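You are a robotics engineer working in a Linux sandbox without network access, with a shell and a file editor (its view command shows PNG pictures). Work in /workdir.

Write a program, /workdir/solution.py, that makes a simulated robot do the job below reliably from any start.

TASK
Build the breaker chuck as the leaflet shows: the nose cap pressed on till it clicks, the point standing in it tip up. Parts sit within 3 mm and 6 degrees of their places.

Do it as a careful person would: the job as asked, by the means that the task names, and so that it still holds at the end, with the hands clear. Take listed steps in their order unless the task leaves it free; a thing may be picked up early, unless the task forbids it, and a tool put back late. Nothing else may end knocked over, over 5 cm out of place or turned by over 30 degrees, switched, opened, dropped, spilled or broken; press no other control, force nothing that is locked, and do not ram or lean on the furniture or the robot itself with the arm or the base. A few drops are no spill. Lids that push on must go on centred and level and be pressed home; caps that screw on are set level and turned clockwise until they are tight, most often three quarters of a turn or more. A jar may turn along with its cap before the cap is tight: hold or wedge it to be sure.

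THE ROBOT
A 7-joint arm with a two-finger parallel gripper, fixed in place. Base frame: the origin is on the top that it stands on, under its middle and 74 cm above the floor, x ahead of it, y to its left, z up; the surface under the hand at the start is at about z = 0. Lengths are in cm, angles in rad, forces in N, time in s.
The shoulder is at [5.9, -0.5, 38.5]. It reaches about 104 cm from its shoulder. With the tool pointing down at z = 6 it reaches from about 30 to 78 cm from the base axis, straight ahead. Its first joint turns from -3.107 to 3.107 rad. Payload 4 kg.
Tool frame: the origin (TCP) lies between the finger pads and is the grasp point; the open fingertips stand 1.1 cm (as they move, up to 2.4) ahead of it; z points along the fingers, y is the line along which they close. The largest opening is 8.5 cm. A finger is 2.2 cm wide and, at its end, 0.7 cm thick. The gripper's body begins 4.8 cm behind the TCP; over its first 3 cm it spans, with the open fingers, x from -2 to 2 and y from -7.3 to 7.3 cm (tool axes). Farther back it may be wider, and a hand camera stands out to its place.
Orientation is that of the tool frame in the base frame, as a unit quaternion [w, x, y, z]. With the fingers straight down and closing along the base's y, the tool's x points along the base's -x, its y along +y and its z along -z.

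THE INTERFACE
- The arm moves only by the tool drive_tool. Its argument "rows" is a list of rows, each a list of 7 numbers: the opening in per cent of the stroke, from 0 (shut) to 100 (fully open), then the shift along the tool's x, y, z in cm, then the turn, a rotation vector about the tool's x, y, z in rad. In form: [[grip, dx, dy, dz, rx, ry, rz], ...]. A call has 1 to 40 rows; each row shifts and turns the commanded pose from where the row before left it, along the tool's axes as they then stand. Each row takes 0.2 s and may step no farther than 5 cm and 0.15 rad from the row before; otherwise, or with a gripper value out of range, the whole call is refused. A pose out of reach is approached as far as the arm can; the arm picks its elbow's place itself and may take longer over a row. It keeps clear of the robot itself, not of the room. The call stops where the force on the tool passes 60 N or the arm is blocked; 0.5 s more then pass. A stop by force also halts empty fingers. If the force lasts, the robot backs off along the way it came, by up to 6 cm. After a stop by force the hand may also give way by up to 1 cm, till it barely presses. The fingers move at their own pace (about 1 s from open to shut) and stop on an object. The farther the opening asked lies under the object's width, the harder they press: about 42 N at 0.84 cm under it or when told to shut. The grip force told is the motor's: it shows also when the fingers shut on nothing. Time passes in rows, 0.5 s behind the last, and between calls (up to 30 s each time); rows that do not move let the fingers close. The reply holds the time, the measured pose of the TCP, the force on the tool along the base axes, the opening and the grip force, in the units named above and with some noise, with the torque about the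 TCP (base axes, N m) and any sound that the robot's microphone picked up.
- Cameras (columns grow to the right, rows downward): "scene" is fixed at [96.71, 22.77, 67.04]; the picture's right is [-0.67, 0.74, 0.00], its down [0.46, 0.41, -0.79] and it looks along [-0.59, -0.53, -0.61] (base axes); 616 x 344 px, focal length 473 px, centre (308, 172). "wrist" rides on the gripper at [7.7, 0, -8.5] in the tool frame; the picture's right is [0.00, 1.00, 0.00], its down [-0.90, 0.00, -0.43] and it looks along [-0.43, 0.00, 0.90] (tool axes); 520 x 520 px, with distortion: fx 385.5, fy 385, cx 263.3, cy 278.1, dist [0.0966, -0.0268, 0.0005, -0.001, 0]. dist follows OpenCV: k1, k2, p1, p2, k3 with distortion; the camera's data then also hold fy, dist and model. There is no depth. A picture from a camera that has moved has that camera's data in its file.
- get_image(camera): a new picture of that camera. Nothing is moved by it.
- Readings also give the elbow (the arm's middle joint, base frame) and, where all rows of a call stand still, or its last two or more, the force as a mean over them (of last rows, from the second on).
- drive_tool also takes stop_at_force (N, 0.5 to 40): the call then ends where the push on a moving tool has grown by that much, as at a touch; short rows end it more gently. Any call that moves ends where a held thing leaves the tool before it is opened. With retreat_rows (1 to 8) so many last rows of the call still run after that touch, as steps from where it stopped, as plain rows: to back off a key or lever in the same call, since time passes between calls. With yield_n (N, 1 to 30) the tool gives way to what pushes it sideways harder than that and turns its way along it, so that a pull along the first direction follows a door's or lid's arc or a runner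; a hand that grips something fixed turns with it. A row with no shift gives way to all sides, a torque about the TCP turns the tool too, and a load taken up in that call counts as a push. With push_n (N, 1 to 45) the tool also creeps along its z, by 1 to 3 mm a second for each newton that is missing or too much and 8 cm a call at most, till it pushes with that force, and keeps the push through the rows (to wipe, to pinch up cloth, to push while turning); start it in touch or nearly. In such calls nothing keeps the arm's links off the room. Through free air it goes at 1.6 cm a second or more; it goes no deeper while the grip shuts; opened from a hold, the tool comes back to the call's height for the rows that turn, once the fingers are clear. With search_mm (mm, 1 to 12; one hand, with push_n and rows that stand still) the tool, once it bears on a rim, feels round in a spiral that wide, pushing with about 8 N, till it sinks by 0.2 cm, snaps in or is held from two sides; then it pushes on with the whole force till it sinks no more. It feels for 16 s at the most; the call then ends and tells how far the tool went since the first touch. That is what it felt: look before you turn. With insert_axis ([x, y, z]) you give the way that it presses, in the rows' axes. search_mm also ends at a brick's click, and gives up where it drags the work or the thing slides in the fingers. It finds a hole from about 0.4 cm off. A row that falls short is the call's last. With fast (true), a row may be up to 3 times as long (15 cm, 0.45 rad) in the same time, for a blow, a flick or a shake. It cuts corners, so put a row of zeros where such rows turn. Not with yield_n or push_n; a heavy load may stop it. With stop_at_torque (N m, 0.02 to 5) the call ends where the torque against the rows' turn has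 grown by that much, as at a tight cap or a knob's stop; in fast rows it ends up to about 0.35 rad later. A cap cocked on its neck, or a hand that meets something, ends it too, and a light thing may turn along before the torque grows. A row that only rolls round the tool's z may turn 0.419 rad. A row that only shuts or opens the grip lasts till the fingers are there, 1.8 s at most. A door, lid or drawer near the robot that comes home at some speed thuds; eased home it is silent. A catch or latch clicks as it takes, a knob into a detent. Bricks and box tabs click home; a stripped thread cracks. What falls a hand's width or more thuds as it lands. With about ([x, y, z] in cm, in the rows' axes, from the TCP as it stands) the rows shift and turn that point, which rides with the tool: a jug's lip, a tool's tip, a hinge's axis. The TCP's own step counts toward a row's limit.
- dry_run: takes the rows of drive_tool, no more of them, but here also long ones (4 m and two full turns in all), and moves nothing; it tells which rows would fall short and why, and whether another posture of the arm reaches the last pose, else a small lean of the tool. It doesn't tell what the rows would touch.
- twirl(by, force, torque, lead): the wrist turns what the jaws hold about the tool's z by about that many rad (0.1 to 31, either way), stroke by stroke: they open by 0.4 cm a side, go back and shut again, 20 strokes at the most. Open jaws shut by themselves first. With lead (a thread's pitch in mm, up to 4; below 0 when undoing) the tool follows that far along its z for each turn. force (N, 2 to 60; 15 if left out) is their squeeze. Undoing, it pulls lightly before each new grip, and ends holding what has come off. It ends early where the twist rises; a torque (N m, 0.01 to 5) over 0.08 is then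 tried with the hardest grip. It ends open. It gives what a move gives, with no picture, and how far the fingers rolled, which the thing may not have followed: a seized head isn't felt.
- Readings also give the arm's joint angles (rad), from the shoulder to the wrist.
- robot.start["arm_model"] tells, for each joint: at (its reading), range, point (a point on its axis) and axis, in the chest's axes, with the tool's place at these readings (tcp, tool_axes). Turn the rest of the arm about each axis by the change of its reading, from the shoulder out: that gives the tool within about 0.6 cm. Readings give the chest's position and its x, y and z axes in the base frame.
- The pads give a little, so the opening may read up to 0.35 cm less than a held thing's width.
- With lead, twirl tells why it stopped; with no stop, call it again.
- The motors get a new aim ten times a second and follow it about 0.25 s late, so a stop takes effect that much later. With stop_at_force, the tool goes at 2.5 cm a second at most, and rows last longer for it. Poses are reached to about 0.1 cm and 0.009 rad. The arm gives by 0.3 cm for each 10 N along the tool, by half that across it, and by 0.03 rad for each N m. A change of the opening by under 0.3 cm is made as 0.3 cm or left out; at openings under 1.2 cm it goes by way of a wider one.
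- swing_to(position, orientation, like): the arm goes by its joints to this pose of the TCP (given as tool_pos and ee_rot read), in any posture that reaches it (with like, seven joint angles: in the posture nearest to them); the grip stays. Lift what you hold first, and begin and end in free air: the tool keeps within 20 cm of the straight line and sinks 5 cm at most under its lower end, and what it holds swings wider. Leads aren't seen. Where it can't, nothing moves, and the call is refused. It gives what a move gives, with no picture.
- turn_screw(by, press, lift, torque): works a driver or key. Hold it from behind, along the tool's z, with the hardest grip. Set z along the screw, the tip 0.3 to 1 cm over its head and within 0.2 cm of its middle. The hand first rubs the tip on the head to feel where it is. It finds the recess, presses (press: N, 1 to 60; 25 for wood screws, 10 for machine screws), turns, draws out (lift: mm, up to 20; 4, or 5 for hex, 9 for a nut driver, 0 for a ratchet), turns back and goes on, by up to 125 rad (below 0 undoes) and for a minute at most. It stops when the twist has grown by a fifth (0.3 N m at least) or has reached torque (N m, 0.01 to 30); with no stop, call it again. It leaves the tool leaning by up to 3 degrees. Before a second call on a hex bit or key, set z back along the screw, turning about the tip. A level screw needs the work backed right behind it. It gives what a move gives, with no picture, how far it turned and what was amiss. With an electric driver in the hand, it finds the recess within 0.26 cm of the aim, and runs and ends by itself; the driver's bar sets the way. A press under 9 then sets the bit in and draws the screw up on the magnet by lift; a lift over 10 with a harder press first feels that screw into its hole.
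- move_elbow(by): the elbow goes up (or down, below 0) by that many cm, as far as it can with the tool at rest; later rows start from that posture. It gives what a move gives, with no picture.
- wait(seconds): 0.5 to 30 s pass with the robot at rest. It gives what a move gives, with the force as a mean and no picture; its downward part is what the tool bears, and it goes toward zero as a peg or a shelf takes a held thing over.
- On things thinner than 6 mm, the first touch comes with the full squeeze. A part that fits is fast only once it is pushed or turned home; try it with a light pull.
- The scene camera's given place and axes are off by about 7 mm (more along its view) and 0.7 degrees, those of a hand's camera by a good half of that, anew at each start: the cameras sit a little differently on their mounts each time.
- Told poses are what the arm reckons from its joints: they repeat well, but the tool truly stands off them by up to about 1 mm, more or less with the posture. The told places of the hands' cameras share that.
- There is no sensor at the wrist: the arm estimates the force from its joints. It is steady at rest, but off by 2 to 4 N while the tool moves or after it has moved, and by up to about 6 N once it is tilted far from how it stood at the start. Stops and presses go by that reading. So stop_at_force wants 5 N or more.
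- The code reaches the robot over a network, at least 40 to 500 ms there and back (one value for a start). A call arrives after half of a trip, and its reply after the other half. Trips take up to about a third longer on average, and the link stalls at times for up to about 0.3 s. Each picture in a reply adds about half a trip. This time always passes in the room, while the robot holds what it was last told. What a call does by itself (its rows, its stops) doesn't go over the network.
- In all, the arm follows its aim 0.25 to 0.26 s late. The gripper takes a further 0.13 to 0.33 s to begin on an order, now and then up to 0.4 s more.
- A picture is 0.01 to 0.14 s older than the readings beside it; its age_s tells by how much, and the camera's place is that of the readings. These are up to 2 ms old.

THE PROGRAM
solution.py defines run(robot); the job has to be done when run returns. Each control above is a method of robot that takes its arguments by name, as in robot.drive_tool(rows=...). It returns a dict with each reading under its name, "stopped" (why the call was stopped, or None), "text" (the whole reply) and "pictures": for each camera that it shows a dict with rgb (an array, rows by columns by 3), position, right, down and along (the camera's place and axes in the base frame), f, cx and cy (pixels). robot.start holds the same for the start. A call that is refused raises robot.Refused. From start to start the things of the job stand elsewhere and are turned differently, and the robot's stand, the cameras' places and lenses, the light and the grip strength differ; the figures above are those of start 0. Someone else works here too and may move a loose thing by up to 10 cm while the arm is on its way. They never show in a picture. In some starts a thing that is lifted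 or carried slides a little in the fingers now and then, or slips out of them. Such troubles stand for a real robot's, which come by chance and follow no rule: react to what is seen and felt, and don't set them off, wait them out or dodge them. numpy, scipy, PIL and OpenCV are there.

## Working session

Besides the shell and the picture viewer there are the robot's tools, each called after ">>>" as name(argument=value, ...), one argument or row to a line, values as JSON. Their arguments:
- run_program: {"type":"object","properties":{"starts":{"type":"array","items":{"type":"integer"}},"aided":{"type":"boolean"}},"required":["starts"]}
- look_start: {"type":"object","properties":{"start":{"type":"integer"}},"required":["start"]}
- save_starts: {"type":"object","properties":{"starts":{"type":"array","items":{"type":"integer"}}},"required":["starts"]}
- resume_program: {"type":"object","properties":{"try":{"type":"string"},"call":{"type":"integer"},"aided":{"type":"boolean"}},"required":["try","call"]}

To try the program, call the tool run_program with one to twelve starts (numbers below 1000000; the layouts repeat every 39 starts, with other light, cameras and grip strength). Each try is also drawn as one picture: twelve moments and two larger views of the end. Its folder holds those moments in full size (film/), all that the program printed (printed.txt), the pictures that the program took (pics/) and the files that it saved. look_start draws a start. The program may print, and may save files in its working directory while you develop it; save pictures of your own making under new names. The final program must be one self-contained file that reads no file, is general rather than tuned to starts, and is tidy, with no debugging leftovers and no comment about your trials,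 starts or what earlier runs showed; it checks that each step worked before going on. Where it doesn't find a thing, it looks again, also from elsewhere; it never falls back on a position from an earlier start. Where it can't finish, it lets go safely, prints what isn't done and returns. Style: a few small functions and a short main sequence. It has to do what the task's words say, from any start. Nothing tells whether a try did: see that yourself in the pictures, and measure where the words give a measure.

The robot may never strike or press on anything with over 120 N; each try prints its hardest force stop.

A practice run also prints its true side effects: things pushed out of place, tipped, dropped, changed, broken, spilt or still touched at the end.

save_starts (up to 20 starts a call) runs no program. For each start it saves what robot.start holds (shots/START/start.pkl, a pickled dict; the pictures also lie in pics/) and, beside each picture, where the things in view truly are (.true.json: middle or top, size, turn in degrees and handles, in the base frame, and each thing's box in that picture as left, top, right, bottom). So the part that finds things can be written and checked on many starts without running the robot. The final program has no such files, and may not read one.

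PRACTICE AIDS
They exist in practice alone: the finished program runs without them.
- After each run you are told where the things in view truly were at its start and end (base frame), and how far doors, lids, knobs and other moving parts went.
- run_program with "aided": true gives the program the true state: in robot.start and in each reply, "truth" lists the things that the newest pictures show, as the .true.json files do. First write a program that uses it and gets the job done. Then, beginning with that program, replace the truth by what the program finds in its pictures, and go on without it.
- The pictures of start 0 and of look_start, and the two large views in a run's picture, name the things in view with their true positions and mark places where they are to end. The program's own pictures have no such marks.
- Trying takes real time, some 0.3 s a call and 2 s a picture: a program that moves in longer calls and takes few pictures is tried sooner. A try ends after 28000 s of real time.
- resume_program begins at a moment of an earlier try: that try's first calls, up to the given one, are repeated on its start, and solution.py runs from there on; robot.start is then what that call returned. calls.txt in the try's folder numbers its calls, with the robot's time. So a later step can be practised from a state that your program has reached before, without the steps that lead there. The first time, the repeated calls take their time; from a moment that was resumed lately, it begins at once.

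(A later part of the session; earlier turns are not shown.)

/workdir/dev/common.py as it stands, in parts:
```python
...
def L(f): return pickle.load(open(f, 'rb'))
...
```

View /workdir/view/a.png

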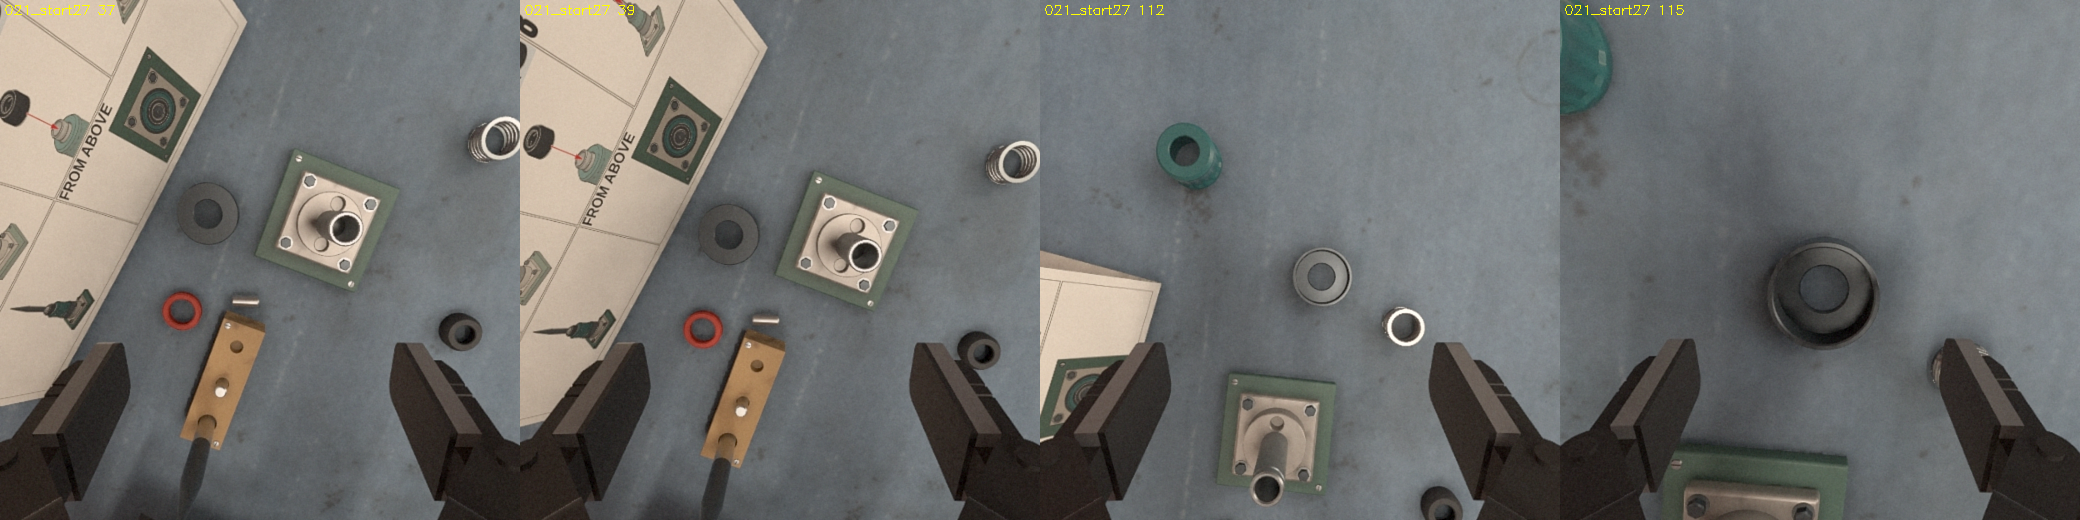

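```bash
cd /workdir && cat dev/s11.py | head -40; python - <<'EOF'
import sys; sys.path.insert(0, '/workdir/dev')
from common import *
for d in sorted(glob.glob('/workdir/runs/013_*')):
    for r in L(d + '/records.pkl'):
        if r['kind'] == 'fallen' and r['part'] not in ('all',) and 'roller' not in r['part']:
            print(d[-8:], r['n'], r['part'], [(t['name'][-6:], t['tilt']) for t in r['truth'] if t['tilt'] > 20 and 'roller' not in t['name'] and 'leaf' not in t['name']])
EOF
```

```text
from common import *
import re, collections
exec(_load()); exec(open('dev/devtail.py').read().split('#EXPERIMENT')[0])
things = {t.name: t for t in [SPINDLE, RACK, LEAFLET, *STEPS]}; RINGS = STEPS[2:7]
if not os.path.exists('dev/looks.pkl'):
    D = []
    for d in sorted(glob.glob('runs/014_*') + glob.glob('runs/015_*')):
        if d.endswith('014_start1'): continue
        P = pics_of(d); st = [r for r in L(d + '/records.pkl') if r['kind'] == 'state'][0]; done = set()
        def wrist(n, w):
            v = View(P[n]); tool = v.camera @ inv(CAMERA); return P[n], tool @ st['mount'], [(finger_shape(w), tool)]
        def add(kind, p, cam, mask, items, span):
            v = View(p); v.camera = v.camera if cam is None else cam; v = v.without(mask)
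            items = [(t.name, fit(v, t, T, [span, span, 0, 0, 0, 0])) for t, T in items if in_sight(v, t, T)]
            D.append((d[5:], kind, p, v.camera, v.blind, [(k, T) for k, T in items if edge_match(v, things[k], T) > .45]))
        items = [(things[k], T) for k, T in st['where'].items() if things[k] not in (*ROLLERS, POINT)]
        add('over', *wrist(P.calls[0], 8.5), items, .8)
        add('scene', L(f'shots/{d.split("start")[1]}/start.pkl')['pictures']['scene'], None, [], items, 2.5)
        for l in open(d + '/log.txt'):
            m = re.match(r'\[(\d+)\] close ([a-z ]+) ([\d.]+) \[(.*)\] ([\d.]+)', l)
            if not m or float(m[5]) > 1 or m[2] in done or things[m[2]].in_rack: continue
            done.add(m[2]); part = things[m[2]]
            add('close', *wrist(int(m[1]), min(part.grips[0].width + part.grips[0].spare, 8.5)), [(part, pose(np.array(m[4].split(), float)))], .3)
    pickle.dump(D, open('dev/looks.pkl', 'wb'))
A = collections.defaultdict(list); C = collections.defaultdict(list)
for d, kind, p, cam, blind, items in L('dev/looks.pkl'):
    v = View(p); v.camera, v.blind = cam, blind
    for k, T in items:
        t = things[k]; cols = [np.median(sample(v.colour, v.project(apply(T, s[:, :3]))), 0) for s in t.swatches]
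        A[k, kind].append([merit(v, t, T), *np.concatenate(cols)])
        if t in RINGS and 'rival' in sys.argv:
            for o in RINGS:
                if o is not t: C[o.name, k].append(find(v, o, T[:3, 3], 2, o.rests).merit)
for k, rows in sorted(A.items()):
    a = np.array(rows); print(f'{k[0][:12]:12} {k[1]:5} {len(a):2} merit', np.percentile(a[:, 0], [0, 20, 50]), 'colour', np.median(a[:, 1:], 0), '+-', a[:, 1:].std(0))
for k, v in sorted(C.items()): print(k, np.percentile(v, [50, 90, 100]))
3_start0 86 point [(' point', 90)]
3_start0 88 point [(' point', 90)]
3_start0 91 point [(' point', 90)]
3_start0 130 grip sleeve [('sleeve', 180), (' point', 90)]
3_start0 132 grip sleeve [('sleeve', 180), (' point', 90)]
3_start0 135 grip sleeve [('sleeve', 180), (' point', 90)]
3_start0 159 nose cap [('sleeve', 180), (' point', 90), ('se cap', 53)]
3_start0 161 nose cap [('sleeve', 180), (' point', 90), ('se cap', 53)]
3_start0 164 nose cap [('sleeve', 180), (' point', 90), ('se cap', 53)]
3_start0 188 coil spring [('spring', 180), ('sleeve', 180), (' point', 90), ('se cap', 53)]
3_start0 190 coil spring [('spring', 180), ('sleeve', 180), (' point', 90), ('se cap', 53)]
3_start0 193 coil spring [('spring', 180), ('sleeve', 180), (' point', 90), ('se cap', 53)]
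3_start1 73 point [(' point', 90)]
3_start1 75 point [(' point', 90)]
3_start1 77 point [(' point', 90)]
3_start1 99 locking ring [('g ring', 180), (' point', 90)]
3_start1 101 locking ring [('g ring', 180), (' point', 90)]
3_start1 103 locking ring [('g ring', 180), (' point', 90)]
3_start1 122 grip sleeve [('g ring', 180), ('sleeve', 180), (' point', 90)]
3_start1 124 grip sleeve [('g ring', 180), ('sleeve', 180), (' point', 90)]
3_start1 127 grip sleeve [('g ring', 180), ('sleeve', 180), (' point', 90)]
3_start1 149 nose cap [('g ring', 180), ('sleeve', 180), (' point', 90), ('se cap', 90)]
3_start1 151 nose cap [('g ring', 180), ('sleeve', 180), (' point', 90), ('se cap', 90)]
3_start1 154 nose cap [('g ring', 180), ('sleeve', 180), (' point', 90), ('se cap', 90)]
3_start1 174 coil spring [('g ring', 180), ('spring', 90), ('sleeve', 180), (' point', 90), ('se cap', 90)]
3_start1 176 coil spring [('g ring', 180), ('spring', 90), ('sleeve', 180), (' point', 90), ('se cap', 90)]
3_start1 179 coil spring [('g ring', 180), ('spring', 90), ('sleeve', 180), (' point', 90), ('se cap', 90)]
_start12 79 point [(' point', 90)]
_start12 81 point [(' point', 90)]
_start12 84 point [(' point', 90)]
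_start12 104 locking ring [('g ring', 180), (' point', 90)]
_start12 106 locking ring [('g ring', 180), (' point', 90)]
_start12 109 locking ring [('g ring', 180), (' point', 90)]
_start12 133 grip sleeve [('g ring', 180), ('sleeve', 180), (' point', 90)]
_start12 135 grip sleeve [('g ring', 180), ('sleeve', 180), (' point', 90)]
_start12 138 grip sleeve [('g ring', 180), ('sleeve', 180), (' point', 90)]
_start12 156 nose cap [('g ring', 180), ('sleeve', 180), (' point', 90), ('se cap', 180)]
_start12 158 nose cap [('g ring', 180), ('sleeve', 180), (' point', 90), ('se cap', 180)]
_start12 161 nose cap [('g ring', 180), ('sleeve', 180), (' point', 90), ('se cap', 180)]
_start12 183 coil spring [('g ring', 180), ('sleeve', 180), (' point', 90), ('se cap', 180)]
_start12 185 coil spring [('g ring', 180), ('sleeve', 180), (' point', 90), ('se cap', 180)]
_start12 188 coil spring [('g ring', 180), ('sleeve', 180), (' point', 90), ('se cap', 180)]
_start20 69 point [(' point', 90)]
_start20 71 point [(' point', 90)]
_start20 74 point [(' point', 90)]
_start20 94 locking ring [('g ring', 180), (' point', 90)]
_start20 96 locking ring [('g ring', 180), (' point', 90)]
_start20 99 locking ring [('g ring', 180), (' point', 90)]
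_start20 121 grip sleeve [('g ring', 180), ('sleeve', 180), (' point', 90)]
_start20 123 grip sleeve [('g ring', 180), ('sleeve', 180), (' point', 90)]
_start20 125 grip sleeve [('g ring', 180), ('sleeve', 180), (' point', 90)]
_start20 147 nose cap [('g ring', 180), ('sleeve', 180), (' point', 90)]
_start20 149 nose cap [('g ring', 180), ('sleeve', 180), (' point', 90)]
_start20 151 nose cap [('g ring', 180), ('sleeve', 180), (' point', 90)]
3_start6 73 point [(' point', 90)]
3_start6 75 point [(' point', 90)]
3_start6 79 point [(' point', 90)]
3_start6 126 nose cap [('g ring', 90), (' point', 90)]
3_start6 128 nose cap [('g ring', 90), (' point', 90)]
3_start6 131 nose cap [('g ring', 90), (' point', 90)]
3_start6 153 coil spring [('g ring', 90), (' point', 90)]
3_start6 155 coil spring [('g ring', 90), (' point', 90)]
3_start6 158 coil spring [('g ring', 90), (' point', 90)]
```

```bash
cd /workdir && wc -l src/*.py && cat src/10_head.py src/20_shape.py src/25_things.py
```

```text
   73 src/10_head.py
  110 src/20_shape.py
  111 src/25_things.py
  121 src/30_view.py
  157 src/35_find.py
  112 src/40_hand.py
  127 src/50_arm.py
  154 src/60_survey.py
  366 src/70_job.py
 1331 total
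"""Builds the breaker chuck: rollers, locking ring, spring, buffer ring, sleeve, nose cap, point.

Lengths are in cm. A pose is a 4x4 matrix; a part's origin is the middle of its foot, z up its axis.
"""
from collections import namedtuple
from contextlib import suppress
from copy import copy
from dataclasses import dataclass, field, replace
from functools import cached_property
from itertools import product

import cv2
import numpy as np
from scipy.optimize import least_squares
from scipy.spatial import ConvexHull
from scipy.spatial.transform import Rotation


# ---------------------------------------------------------------- geometry

X, Y, Z = np.eye(3)
DEG = np.pi / 180
UPRIGHT = (np.eye(4),)


def unit(v):
    return v / (np.linalg.norm(v, axis=-1, keepdims=True) + 1e-12)


def wrap(angle):
    return (angle + np.pi) % (2 * np.pi) - np.pi


def pose(place=(0, 0, 0), turn=(0, 0, 0)):
    """The pose with this origin and this rotation vector or matrix."""
    T = np.eye(4)
    turn = np.array(turn, float)
    T[:3, :3], T[:3, 3] = turn if turn.ndim == 2 else cv2.Rodrigues(turn)[0], place
    return T


def inv(T):
    return pose(-T[:3, 3] @ T[:3, :3], T[:3, :3].T)


def apply(T, points):
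    return np.asarray(points, float) @ T[:3, :3].T + T[:3, 3]


def shifted(T, by):
    return pose(T[:3, 3] + by, T[:3, :3])


def turn_between(A, B):
    """The rotation vector from A to B, in A's axes."""
    return Rotation.from_matrix(A[:3, :3].T @ B[:3, :3]).as_rotvec()


def heading(v):
    return np.arctan2(v[1], v[0])


def level(angle):
    return np.array([np.cos(angle), np.sin(angle), 0])


def apart(A, B):
    return np.linalg.norm(A[:3, 3] - B[:3, 3])


def lean(T):
    """The angle between a pose's z axis and the vertical."""
    return np.arccos(np.clip(T[2, 2], -1, 1))


# ---------------------------------------------------------------- shapes

def circle(r, z, x=0.0, y=0.0):
    """Edge samples (place, direction) of a level circle."""
    a = np.linspace(0, 2 * np.pi, int(12 + 12 * r), endpoint=False)
    return np.c_[x + r * np.cos(a), y + r * np.sin(a), z + 0 * a, -np.sin(a), np.cos(a), 0 * a]


def segment(a, b):
    a, b = np.array(a, float), np.array(b, float)
    n = int(3 + 1.6 * np.linalg.norm(b - a))
    return np.c_[np.linspace(a, b, n + 2)[1:-1], np.tile(unit(b - a), (n, 1))]


def polygon(*corners):
    return np.vstack([segment(corners[i - 1], c) for i, c in enumerate(corners)])


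def rectangle(x, y, z):
    return polygon((x, y, z), (-x, y, z), (-x, -y, z), (x, -y, z))


def painted(colour, samples, count=12):
    """Swatches (place, colour) along these edge samples."""
    picks = np.linspace(0, len(samples), count, endpoint=False).astype(int)
    return np.c_[samples[picks, :3], np.tile(colour, (count, 1))]


def outside(*gaps):
    """Signed distance from a solid, given the gaps to its sides."""
    gaps = np.array(gaps)
    return np.linalg.norm(np.maximum(gaps, 0), axis=0) + np.minimum(gaps.max(0), 0)


@dataclass
class Drum:
    """An upright cylinder or cone, maybe with a bore."""
    r: float
    z0: float
    z1: float
    bore: float = -9.0
    x: float = 0.0
    y: float = 0.0
    taper: float = 0.0      # loss of radius for each cm of height

    def radius(self, z):
        return self.r - self.taper * (z - self.z0)

    def distance(self, P):
        r, z = np.hypot(P[..., 0] - self.x, P[..., 1] - self.y), P[..., 2]
        return outside(np.maximum(r - self.radius(z), self.bore - r), self.z0 - z, z - self.z1)

    def corners(self):
        return np.vstack([circle(self.radius(z), z, self.x, self.y)[:, :3] for z in (self.z0, self.z1)])

    def flanks(self, eye):
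        """The lines that bound it as seen from the eye: two, or none from nearly end on."""
        foot = np.array([self.x, self.y, 0])
        cosine = self.radius(eye[2]) / (np.hypot(*(eye - foot)[:2]) + 1e-9)
        if abs(cosine) > 0.85:
            return []
        sides = [level(heading(eye - foot) + s * np.arccos(cosine)) for s in (1, -1)]
        return [segment(*(foot + z * Z + self.radius(z) * side for z in (self.z0, self.z1))) for side in sides]


class Hull:
    """The convex solid with these corners."""

    def __init__(self, points):
        self.points = np.array(list(points), float)
        self.sides = np.unique(ConvexHull(self.points).equations.round(6), axis=0)

    def distance(self, P):
        return outside(*np.moveaxis(P @ self.sides[:, :3].T + self.sides[:, 3], -1, 0))

    def corners(self):
        return self.points


def block(x, y, z):
    return Hull(product((-x, x), (-y, y), (0, z)))


@dataclass(eq=False)
class Shape:
    """Solids, their sharp edges, round walls whose outline shows, and swatches of colour."""
    name: str
    solids: list
    edges: list = field(default_factory=list)
    walls: list = field(default_factory=list)
    swatches: list = field(default_factory=list)
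    yaw_span: float = 0.0       # half the turn about the vertical after which it looks the same

    @cached_property
    def size(self):
        return np.linalg.norm(np.ptp(np.vstack([s.corners() for s in self.solids]), axis=0)) / 2

    def distance(self, P):
        return np.min([s.distance(P) for s in self.solids], axis=0)

    def hides(self, eye, P):
        steps = np.r_[0.12:1:0.12, 1:14:0.3][:, None, None]
        return (self.distance(P + steps * unit(eye - P)) < -0.03).any(0)

    def outline(self, eye):
        """The edge samples that show from the eye."""
        samples = np.vstack(self.edges + [line for wall in self.walls for line in wall.flanks(eye)])
        return samples[~self.hides(eye, samples[:, :3])]


# ---------------------------------------------------------------- the things

# Colours are log(red/green), log(blue/green) and log(brightness), all relative to the bench.
BENCH, PAPER, STEEL = (0.01, -0.01, -0.07), (0.16, -0.16, 0.65), (0.16, -0.13, 0.25)
GREEN, TEAL, RED = (-0.05, -0.19, -0.18), (-0.28, -0.12, -0.2), (1.05, -0.23, -0.22)
ORANGE, GREY, BLACK = (0.38, -0.46, 0.12), (0.08, -0.07, -0.3), (0.14, -0.11, -0.57)

TUBE_TOP, POCKET_X = 11.0, 2.0

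SPINDLE = Shape(
    "spindle", [block(5.44, 5.44, 1.05), block(3.8, 3.8, 2.2), Drum(2.9, 0, 3.6), Drum(1.3, 0, TUBE_TOP)],
    [rectangle(5.44, 5.44, 1.05), rectangle(3.8, 3.8, 2.2), circle(2.9, 3.6), circle(0.96, TUBE_TOP)]
    + [circle(0.655, 3.6, s * POCKET_X) for s in (1, -1)]
    + [circle(0.51, 2.48, x, y) for x, y in product((3.05, -3.05), repeat=2)]
    + [circle(0.33, 1.1, c, c) for c in (4.75, -4.75)],
    [Drum(1.29, 4.6, 9.6)],
    [painted(GREEN, rectangle(4.8, 4.8, 1.05), 16), painted(STEEL, circle(2.9, 3), 8)], np.pi / 2)

RACK = Shape("rack", [block(6.72, 2.18, 3.02)], [rectangle(6.72, 2.18, 3.02), rectangle(6.72, 2.18, 0)], [],
             [painted(ORANGE, rectangle(5.8, 1.4, 3.02), 16)], np.pi / 2)


def leaflet_frame(inset):
    corners = [(s * (21.1 - inset), 15.2 + t * (15.2 - inset)) for s, t in ((1, 1), (-1, 1), (-1, -1), (1, -1))]
    return polygon(*((x, -9.6 + 0.49 * up, 0.2 + 0.872 * up) for x, up in corners))


LEAFLET = Shape(
    "leaflet", [Hull((x, y, z) for x in (-21.1, 21.1) for y, z in ((-9.7, 0), (5.3, 26.7), (9.7, 0)))],
    [leaflet_frame(0)], [],
    [painted(PAPER, leaflet_frame(2), 24), painted(BENCH, segment((-21, -13, 0), (21, -13, 0)), 8)], np.pi)

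STAND = Shape("robot's stand", [Hull(product((-10, 12), (-13.5, 21.5), (0, 10))), Drum(9, 0, 10),
                                Drum(5.5, 0, 42, x=6), Drum(3.5, 0, 120, x=-5.5, y=17.5)])
UNSEEN = Shape("room not yet seen", [block(200, 200, 27)])


@dataclass
class Grip:
    """A way to hold a part, told as if it stood upright."""
    width: float                # between the finger pads
    low: float                  # how far over its foot the fingertips end
    tilts: tuple = (12, 0, 24, 36, 44, 52, 60, -12, -24, -36)      # of the tool in degrees, the best first
    squeeze: float = 1.0        # how far under the width the fingers are told to shut
    spare: float = 2.0          # how far over the width they open
    offset: float = 0.0         # of the TCP from the part's axis, along the line of closing
    bite: float = 2.0           # how far past the axis the pads may reach
    drop: float | None = 0.0    # how far over its seat it is let go; None if the grip only serves to carry


@dataclass(eq=False, kw_only=True)
class Part(Shape):
    width: float
    height: float
    grips: list                 # for when it stands, the best first
    side_grips: list            # for when it lies
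    seat: float                 # height of its foot when it is in place
    entry: float = TUBE_TOP     # height of the rim that its foot has to pass
    two_way: bool = False       # both ends are alike
    in_rack: tuple = ()         # the place of its foot in the rack

    def __post_init__(self):
        self.flip = pose(self.height * Z, np.pi * X)
        lying = pose(self.width / 2 * Z, np.pi / 2 * Y) @ pose(-self.height / 2 * Z)
        # how it may rest on the bench, the likeliest way first
        if self.height > self.width:
            self.rests = [lying, np.eye(4)]
        else:
            self.rests = [np.eye(4), lying] + [self.flip] * (not self.two_way)
        beside = [segment((0, y, 0), (0, y, self.height / 2)) for y in np.array([1, -1]) * (self.width / 2 + 1.2)]
        self.swatches.append(painted(BENCH, np.vstack(beside), 4))


def ring_part(name, colour, width, height, rims, grips, **handling):
    """A ring; its rims (radius, height) begin with the outer and the inner one of its top face."""
    r, top, bore = width / 2, rims[0][0], min(rim[0] for rim in rims)
    solids = [Drum(r - 0.05, 0.1, height - 0.3, bore + 0.05), Drum(top, 0.1, height - 0.03, bore + 0.12)]
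    return Part(name, solids, [circle(*rim) for rim in rims], [Drum(r - 0.02, 0.2, height - 0.4)],
                [painted(colour, circle((top + rims[1][0]) / 2, height - 0.2), 10)], width=width, height=height,
                grips=grips, side_grips=[replace(grips[-1], tilts=(44, 52, 60, -36, 90))], **handling)


ROLLERS = [Part(name, [Drum(0.6, 0.15, 2.65), Drum(0.47, 0, 2.8)],
                [circle(0.45, 2.8), circle(0.6, 2.65), circle(0.6, 0.15)], [Drum(0.6, 0.2, 2.6)],
                [painted(STEEL, segment((0, 0, 0), (0, 0, 2.8)), 7)], width=1.2, height=2.8,
                grips=[Grip(1.2, 1.25, (-15, -12, -20, -25, -30, -35), bite=0.5)],
                side_grips=[Grip(1.2, 0.7, (-35, -45, 45, 55, -60, -90, 90), spare=1.2, bite=0.5, drop=0.55)],
                seat=2.4, entry=3.6, two_way=True, in_rack=(x, 0, 2))
           for name, x in (("first locking roller", 4.36), ("second locking roller", 0.21))]
RING = ring_part("locking ring", GREY, 5.97, 2.1, [(2.94, 2.07), (1.35, 2.07), (2.95, 0.07), (2.66, 0.08)],
                 [Grip(5.97, 1.1)], seat=3.6)
SPRING = ring_part("coil spring", STEEL, 3.6, 2.4, [(1.79, 2.4), (1.43, 2.4), (1.75, 0.11)],
                   [Grip(3.6, 0.5)], seat=5.7, two_way=True)
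BUFFER = ring_part("buffer ring", RED, 4.0, 1.1, [(1.87, 1.1), (1.42, 1.11), (2.0, 0.11), (1.33, 0.08)],
                   [Grip(1.1, 0.5, (0,), spare=1.0, offset=1.45, drop=2.45), Grip(4.0, 0.15, squeeze=0.8, drop=None)],
                   seat=8.1, two_way=True)
SLEEVE = ring_part("grip sleeve", TEAL, 5.35, 4.0,
                   [(2.37, 4.0), (1.36, 3.92), (2.65, 3.69), (2.63, 0.03), (2.04, 0.08)], [Grip(5.35, 1.8)], seat=5.7)
CAP = ring_part("nose cap", BLACK, 3.8, 1.7, [(1.59, 1.7), (1.04, 1.72), (1.9, 0.08), (1.44, 0.08)],
                [Grip(3.8, 0.3, squeeze=0.27, drop=0.2)], seat=9.8)
SHAFT, TIP = Drum(0.89, 0.1, 11.2), Drum(0.89, 11.2, 15.9, taper=0.17)
POINT = Part("point", [SHAFT, TIP], [circle(0.9, 6.4), circle(0.88, 0.1)], [replace(SHAFT, z0=3.2), TIP],
             [painted(GREY, segment((0, 0, 7), (0, 0, 14)), 6), painted(STEEL, segment((0, 0, 1), (0, 0, 6)), 4),
              painted(BENCH, polygon((0, 2, 10), (0, 0, 19), (0, -2, 10))[:-9], 6)],
             width=1.8, height=16.0, grips=[Grip(1.8, 9.3)],
             side_grips=[Grip(1.8, 5.85, (-35, -45, 45, 55, 65, -60, -90, 90), spare=1.4, bite=0.78, drop=0.6)],
             seat=6.0, entry=11.5, in_rack=(-4.35, 0, 0.4))

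STEPS = [*ROLLERS, RING, SPRING, BUFFER, SLEEVE, CAP, POINT]
```

```bash
cd /workdir && cat src/30_view.py src/35_find.py
```

```text
# ---------------------------------------------------------------- pictures

def sample(image, uv, mode=cv2.INTER_LINEAR):
    """The image's values at pixels uv; zero off the picture."""
    flat = np.clip(uv, -9, 9999).astype(np.float32).reshape(-1, 2)
    grid = np.resize(flat, (len(flat) // 1000 + 1, 1000, 2))
    values = cv2.remap(image, grid, None, mode).reshape(-1, *image.shape[2:])
    return values[:len(flat)].reshape(uv.shape[:-1] + image.shape[2:])


def edge_directions(tone):
    """Per pixel: the doubled angle of its edge as a vector, of length 1 where the edge is clear."""
    gx, gy = (cv2.Sobel(tone, cv2.CV_32F, *d, scale=1 / 8) for d in ((1, 0), (0, 1)))
    xx, yy, xy = (gx * gx).sum(2), (gy * gy).sum(2), (gx * gy).sum(2)
    return np.dstack([xx - yy, 2 * xy]) / (xx + yy + 0.025 ** 2)[..., None]


def bench_relative(rgb):
    """The picture's colours relative to the bench round them, which is the bluest large area."""
    r, g, b = np.moveaxis(np.log(cv2.GaussianBlur(rgb, (0, 0), 0.7) + 6), -1, 0)
    colour = np.dstack([r - g, b - g, (r + g + b) / 3])
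    blueness = 2 * b - r - g - (colour[..., 2] < np.percentile(colour[..., 2], 20))
    colour -= np.median(colour[blueness >= np.percentile(blueness, 75)], axis=0)
    bench = np.exp(-((colour / np.float32([0.08, 0.06, 0.8])) ** 4).sum(-1))
    colour[..., 2] -= cv2.blur(bench * colour[..., 2], (101, 101)) / (cv2.blur(bench, (101, 101)) + 0.02)
    return colour


class View:
    """A picture with its camera's pose and lens. `blind` marks the pixels to ignore."""

    def __init__(self, picture):
        axes = np.array([picture[k] for k in ("right", "down", "along")]).T
        self.camera = pose(picture["position"], Rotation.from_matrix(axes).as_matrix())
        self.focal = np.array([picture["f"], picture.get("fy", picture["f"])])
        self.centre = np.array([picture["cx"], picture["cy"]])
        self.dist = np.array(picture.get("dist", np.zeros(5)), float)
        self.rgb = picture["rgb"].astype(np.float32)
        self.tone = cv2.GaussianBlur(np.sqrt(self.rgb / np.median(self.rgb) + 0.04), (0, 0), 0.7)
        self.colour = bench_relative(self.rgb)
        self.grain = edge_directions(self.tone)
        warmth = (self.colour[..., 0] - self.colour[..., 1] - 0.06) / 0.16
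        self.warmth = np.maximum(warmth, (self.rgb[..., 0] - 235) / 10).clip(0, 1)      # steel is 1, the bench 0
        self.blind = np.zeros(self.rgb.shape[:2], np.uint8)

    @property
    def eye(self):
        return self.camera[:3, 3]

    def pixel_size(self, place):
        return np.linalg.norm(place - self.eye) / self.focal[0]

    def project(self, P):
        Q = (P - self.eye) @ self.camera[:3, :3]
        depth = np.maximum(Q[..., 2], 1e-3)
        x, y = Q[..., 0] / depth, Q[..., 1] / depth
        k1, k2, p1, p2, k3 = self.dist
        r = np.minimum(x * x + y * y, 2)
        bent = [x * k + 2 * p1 * x * y + p2 * (r + 2 * x * x), y * k + p1 * (r + 2 * y * y) + 2 * p2 * x * y]
        return np.stack(bent, -1) * self.focal + self.centre

    def shows(self, uv):
        return sample(1 - self.blind, uv, cv2.INTER_NEAREST) > 0

    def without(self, things, rim=1):
        """A copy that is blind where these (shape, pose) things are."""
        view = copy(self)
        view.blind = np.zeros_like(self.blind)
        for shape, T in things:
            for solid in shape.solids:
                P = apply(T, solid.corners())
                P = P[(P - self.eye) @ self.camera[:3, 2] > 0.5]
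                if len(P):
                    uv = np.clip(self.project(P), -3000, 3000).round().astype(np.int32)
                    cv2.fillConvexPoly(view.blind, cv2.convexHull(uv), 1)
        view.blind = cv2.dilate(view.blind, np.ones((2 * rim + 1,) * 2)) | self.blind
        return view

    def trace(self, samples):
        """Pixels and picture normals of edge samples."""
        uv = self.project(samples[..., :3])
        along = unit(self.project(samples[..., :3] + 0.01 * samples[..., 3:]) - uv)
        return uv, along[..., ::-1] * [1, -1]

    def mean_shown(self, values, uv, filler=0.0):
        """The mean of the values whose pixels show; if under half do, the filler makes up that half."""
        shown = self.shows(uv)
        lack = np.maximum(0.5 * shown.shape[-1] - shown.sum(-1), 1e-9)
        return ((values * shown).sum(-1) + filler * lack) / (shown.sum(-1) + lack)

    def support(self, samples, blur=0.0):
        """How well picture edges follow the samples (last axis but one): 1 at best, 0 by chance."""
        uv, n = self.trace(samples)
        grain = sample(cv2.GaussianBlur(self.grain, (0, 0), blur) if blur else self.grain, uv)
        nx, ny = n[..., 0], n[..., 1]
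        return self.mean_shown(grain[..., 0] * (nx * nx - ny * ny) + grain[..., 1] * 2 * nx * ny, uv)

    def likeness(self, places, colours):
        """How well the picture has these colours at these places (last axis but one), from 0 to 1."""
        uv = self.project(places)
        leeway = np.c_[0.07 + 0.25 * np.abs(colours[:, :2]), np.full(len(colours), 0.4)]
        misfit = (((sample(self.colour, uv) - colours) / leeway) ** 2).sum(-1)
        return self.mean_shown(np.exp(-0.5 * misfit), uv, 0.3)

    def nearest_edges(self, samples, reach):
        """For each sample: the edge pixel found within reach, the normal, and a weight."""
        uv, n = self.trace(samples)
        steps = np.arange(-reach - 1.5, reach + 1.6, 0.5)
        across, along = uv[:, None] + steps[:, None] * n[:, None], n[:, None, ::-1] * [1, -1]
        profile = np.mean([sample(self.tone, across + k * along) for k in (-1.5, 0, 1.5)], axis=0)
        slope = np.linalg.norm(profile[:, 2:] - profile[:, :-2], axis=2)
        before, here, after, steps = slope[:, :-2], slope[:, 1:-1], slope[:, 2:], steps[2:-2]
        peaks = here * (here >= before) * (here >= after) * np.exp(-0.5 * (steps / reach) ** 2)
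        best = np.arange(len(uv)), peaks.argmax(1)
        bend = np.minimum(before[best] - 2 * here[best] + after[best], -1e-6)
        found = uv + (steps[best[1]] + 0.25 * (before[best] - after[best]) / bend)[:, None] * n
        weight = np.clip((peaks[best] - 0.012) / 0.04, 0, 1) * self.shows(uv + 3 * n) * self.shows(uv - 3 * n)
        return found, n, weight


# ---------------------------------------------------------------- finding things in pictures

Find = namedtuple("Find", "merit pose")


def better(a, b):
    return b if b.merit > a.merit else a


def placed(samples, T):
    """Edge samples moved by a pose or by a stack of poses."""
    R = np.swapaxes(T[..., :3, :3], -1, -2)
    return np.concatenate([samples[:, :3] @ R + T[..., None, :3, 3], samples[:, 3:] @ R], axis=-1)


def poses(twists):
    """A stack of poses from rows of shift and rotation vector."""
    T = np.tile(np.eye(4), (len(twists), 1, 1))
    T[:, :3, :3], T[:, :3, 3] = Rotation.from_rotvec(twists[:, 3:]).as_matrix(), twists[:, :3]
    return T


def grid(spans, steps):
    """All combinations of multiples of each step that cover each span either way."""
    axes = [s * np.arange(-round(span / s), round(span / s) + 1) for span, s in zip(spans, steps)]
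    return np.stack(np.meshgrid(*axes, indexing="ij"), -1).reshape(-1, len(axes))


def seen(view, shape, T):
    """The shape's edge samples that face the camera when it has pose T, in its own frame."""
    return shape.outline(apply(inv(T), view.eye))


def edge_match(view, shape, T):
    return view.support(placed(seen(view, shape, T), T))


def colour_match(view, shape, T, shifts=np.zeros(3)):
    """How well the picture has every colour of the shape at this pose, or at shifts of it: 1 at best."""
    likeness = [view.likeness(shifts[..., None, :] + apply(T, s[:, :3]), s[:, 3:]) for s in shape.swatches]
    return np.exp(np.average(np.log(np.add(likeness, 0.02)), axis=0, weights=[len(s) for s in shape.swatches]))


def merit(view, shape, T):
    """How well the picture shows the shape's edges and colours at this pose, from 0 to 1."""
    return np.sqrt(max(edge_match(view, shape, T), 0) * colour_match(view, shape, T))


def in_sight(view, shape, T):
    return view.shows(view.project(apply(T, seen(view, shape, T)[:, :3]))).mean() > 0.85


def settle(scenes, start, spread, reaches=(3, 2, 1.5)):
    """Fits parameters so that model edges lie on picture edges.

    scenes(x) lists (view, shape, pose) for parameters x; `spread` is how far they may be from `start`.
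    """
    x, spread = np.array(start, float), np.maximum(spread, 1e-5)
    for reach in reaches:
        marks = []
        for view, shape, T in scenes(x):
            samples = seen(view, shape, T)
            marks.append((samples[:, :3], *view.nearest_edges(placed(samples, T), reach)))

        def misses(y):
            return np.concatenate([((view.project(apply(T, P)) - found) * n).sum(1)
                                   for (view, _, T), (P, found, n, _) in zip(scenes(y), marks)])

        trust, first, step = np.concatenate([m[3] for m in marks]), misses(x), np.zeros(len(x))
        slopes = np.array([misses(x + d) - first for d in np.diag(spread * 1e-3)]).T / 1e-3
        for _ in range(6):
            weight = trust / (1 + ((first + slopes @ step) / (0.35 * reach)) ** 2) / 2
            step = -np.linalg.solve(slopes.T * weight @ slopes + np.eye(len(x)),
                                    slopes.T @ (weight * first) + (x - start) / spread)
        x = x + step * spread
    return x


def fit(view, shape, T, span, pivot=None):
    """The pose that puts the shape's edges on the picture's.

    It differs from T by about `span` at most: shifts along and turns about the axes of the pivot.
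    """
    pivot = T if pivot is None else pivot
    local = inv(pivot) @ T
    step = 2.5 * view.pixel_size(pivot[:3, 3])
    twists = grid(span, [step] * 3 + [step / shape.size] * 3)
    support = view.support(placed(seen(view, shape, T), pivot @ poses(twists) @ local), blur=1.2)
    best = twists[np.argmax(support - 0.02 * ((twists / np.maximum(span, 1e-5)) ** 2).sum(1))]

    def moved(x):
        return pivot @ pose(x[:3], x[3:]) @ local

    return moved(settle(lambda x: [(view, shape, moved(x))], best, span))


def find_by_edges(view, shape, rest, places, step):
    """The best of the poses near these places, by colours first and then by edges."""
    yaw_span = shape.yaw_span if abs(rest[2, 2]) > 0.9 else np.pi
    yaws = grid([yaw_span], [0.16])[:, 0]
    colour = np.array([colour_match(view, shape, pose(turn=a * Z) @ rest, places) for a in yaws])
    which, where = np.unravel_index(np.argsort(-colour, axis=None)[:1500], colour.shape)
    stack = poses(np.c_[places[where], np.outer(yaws[which], Z)])
    from_above = placed(shape.outline(apply(inv(rest), 500 * Z)), rest)
    blur = max(0.8, 0.4 * step / view.pixel_size(places[where[0]]))
    promise = colour[which, where] * (0.1 + np.maximum(view.support(placed(from_above, stack), blur), 0))
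    for _ in range(3):
        pivot = stack[promise.argmax()]
        promise[np.linalg.norm(places[where] - pivot[:3, 3], axis=1) < 0.5 * shape.size] = -1
        T = fit(view, shape, pivot @ rest, [step, step, 0, 0, 0, min(yaw_span, 0.12)], pivot)
        yield T, merit(view, shape, T)


def patch_match(view, roller, T):
    """How well a roller at each of these poses fills a steel patch of its own on the bench: 1 at best."""
    foot, axis = T[:, None, :3, 3], T[:, None, :3, 2]
    side = unit(np.cross(axis, foot - view.eye))
    ahead, crest = unit(np.cross(foot - view.eye, side)), 0.5 * np.cross(axis, side)
    bulge = np.abs((crest * ahead).sum(-1, keepdims=True))
    spine = foot + np.linspace(0.15, roller.height - 0.15, 6)[:, None] * axis
    core = [spine + crest * np.cos(a) + 0.5 * side * np.sin(a) for a in (-1.1, 0, 1.1)]
    rim = [spine[:, 1:5] + k * side for k in (-0.9, -0.7, 0.7, 0.9)]
    rim += [spine[:, [end]] + sign * (bulge + gap) * ahead + k * side
            for end, sign in ((0, -1), (-1, 1)) for gap in (0.3, 0.5) for k in (-0.3, -0.1, 0.1, 0.3)]
    core, rim = (view.project(np.concatenate(points, axis=1)) for points in (core, rim))
    return view.mean_shown(sample(view.warmth, core), core) + sample(1 - view.warmth, rim).mean(-1) - 1


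def find_by_patch(view, roller, rest, places, step):
    """The best pose of a roller near these places; its reflections would mislead a fit by edges."""
    def matches(options):
        return patch_match(view, roller, poses(options @ np.eye(6)[[0, 1, 5]]) @ rest)

    uv = view.project(places + apply(rest, roller.height / 2 * Z))
    places = places[np.argsort(-sample(view.warmth - cv2.blur(view.warmth, (61, 61)), uv))[:1500]]
    turn = 0.3 * (rest[2, 2] < 0.5)
    options = np.vstack([places + yaw * Z for yaw in np.unique(turn * np.arange(11))])
    for fineness in (3, 9):
        options = options[matches(options).argmax()] + grid([3] * 3, [1] * 3) * [step, step, turn] / fineness
    match = matches(options)
    x, y, yaw = options[match > match.max() - 0.02].mean(0)
    yield pose([x, y, 0], yaw * Z) @ rest, max(match.max(), 0) ** 2


def find(view, shape, near, radius, rests=UPRIGHT):
    """The best pose on the bench within the radius, and its merit. The likeliest way to rest comes first."""
    step, way = max(shape.size / 9, 0.3), find_by_patch if shape in ROLLERS else find_by_edges
    places = grid([radius] * 2, [step] * 2)
    places = np.c_[places[np.hypot(*places.T) < radius + step] + near[:2]] @ np.eye(2, 3)
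    places, best = places[view.shows(view.project(places))], Find(0.0, None)
    for i, rest in enumerate(rests):
        if len(places) and best.merit < 0.65:
            for T, quality in way(view, shape, rest, places, step):
                best = better(best, Find(quality - 0.08 * (i > 0), T))
    return best
```

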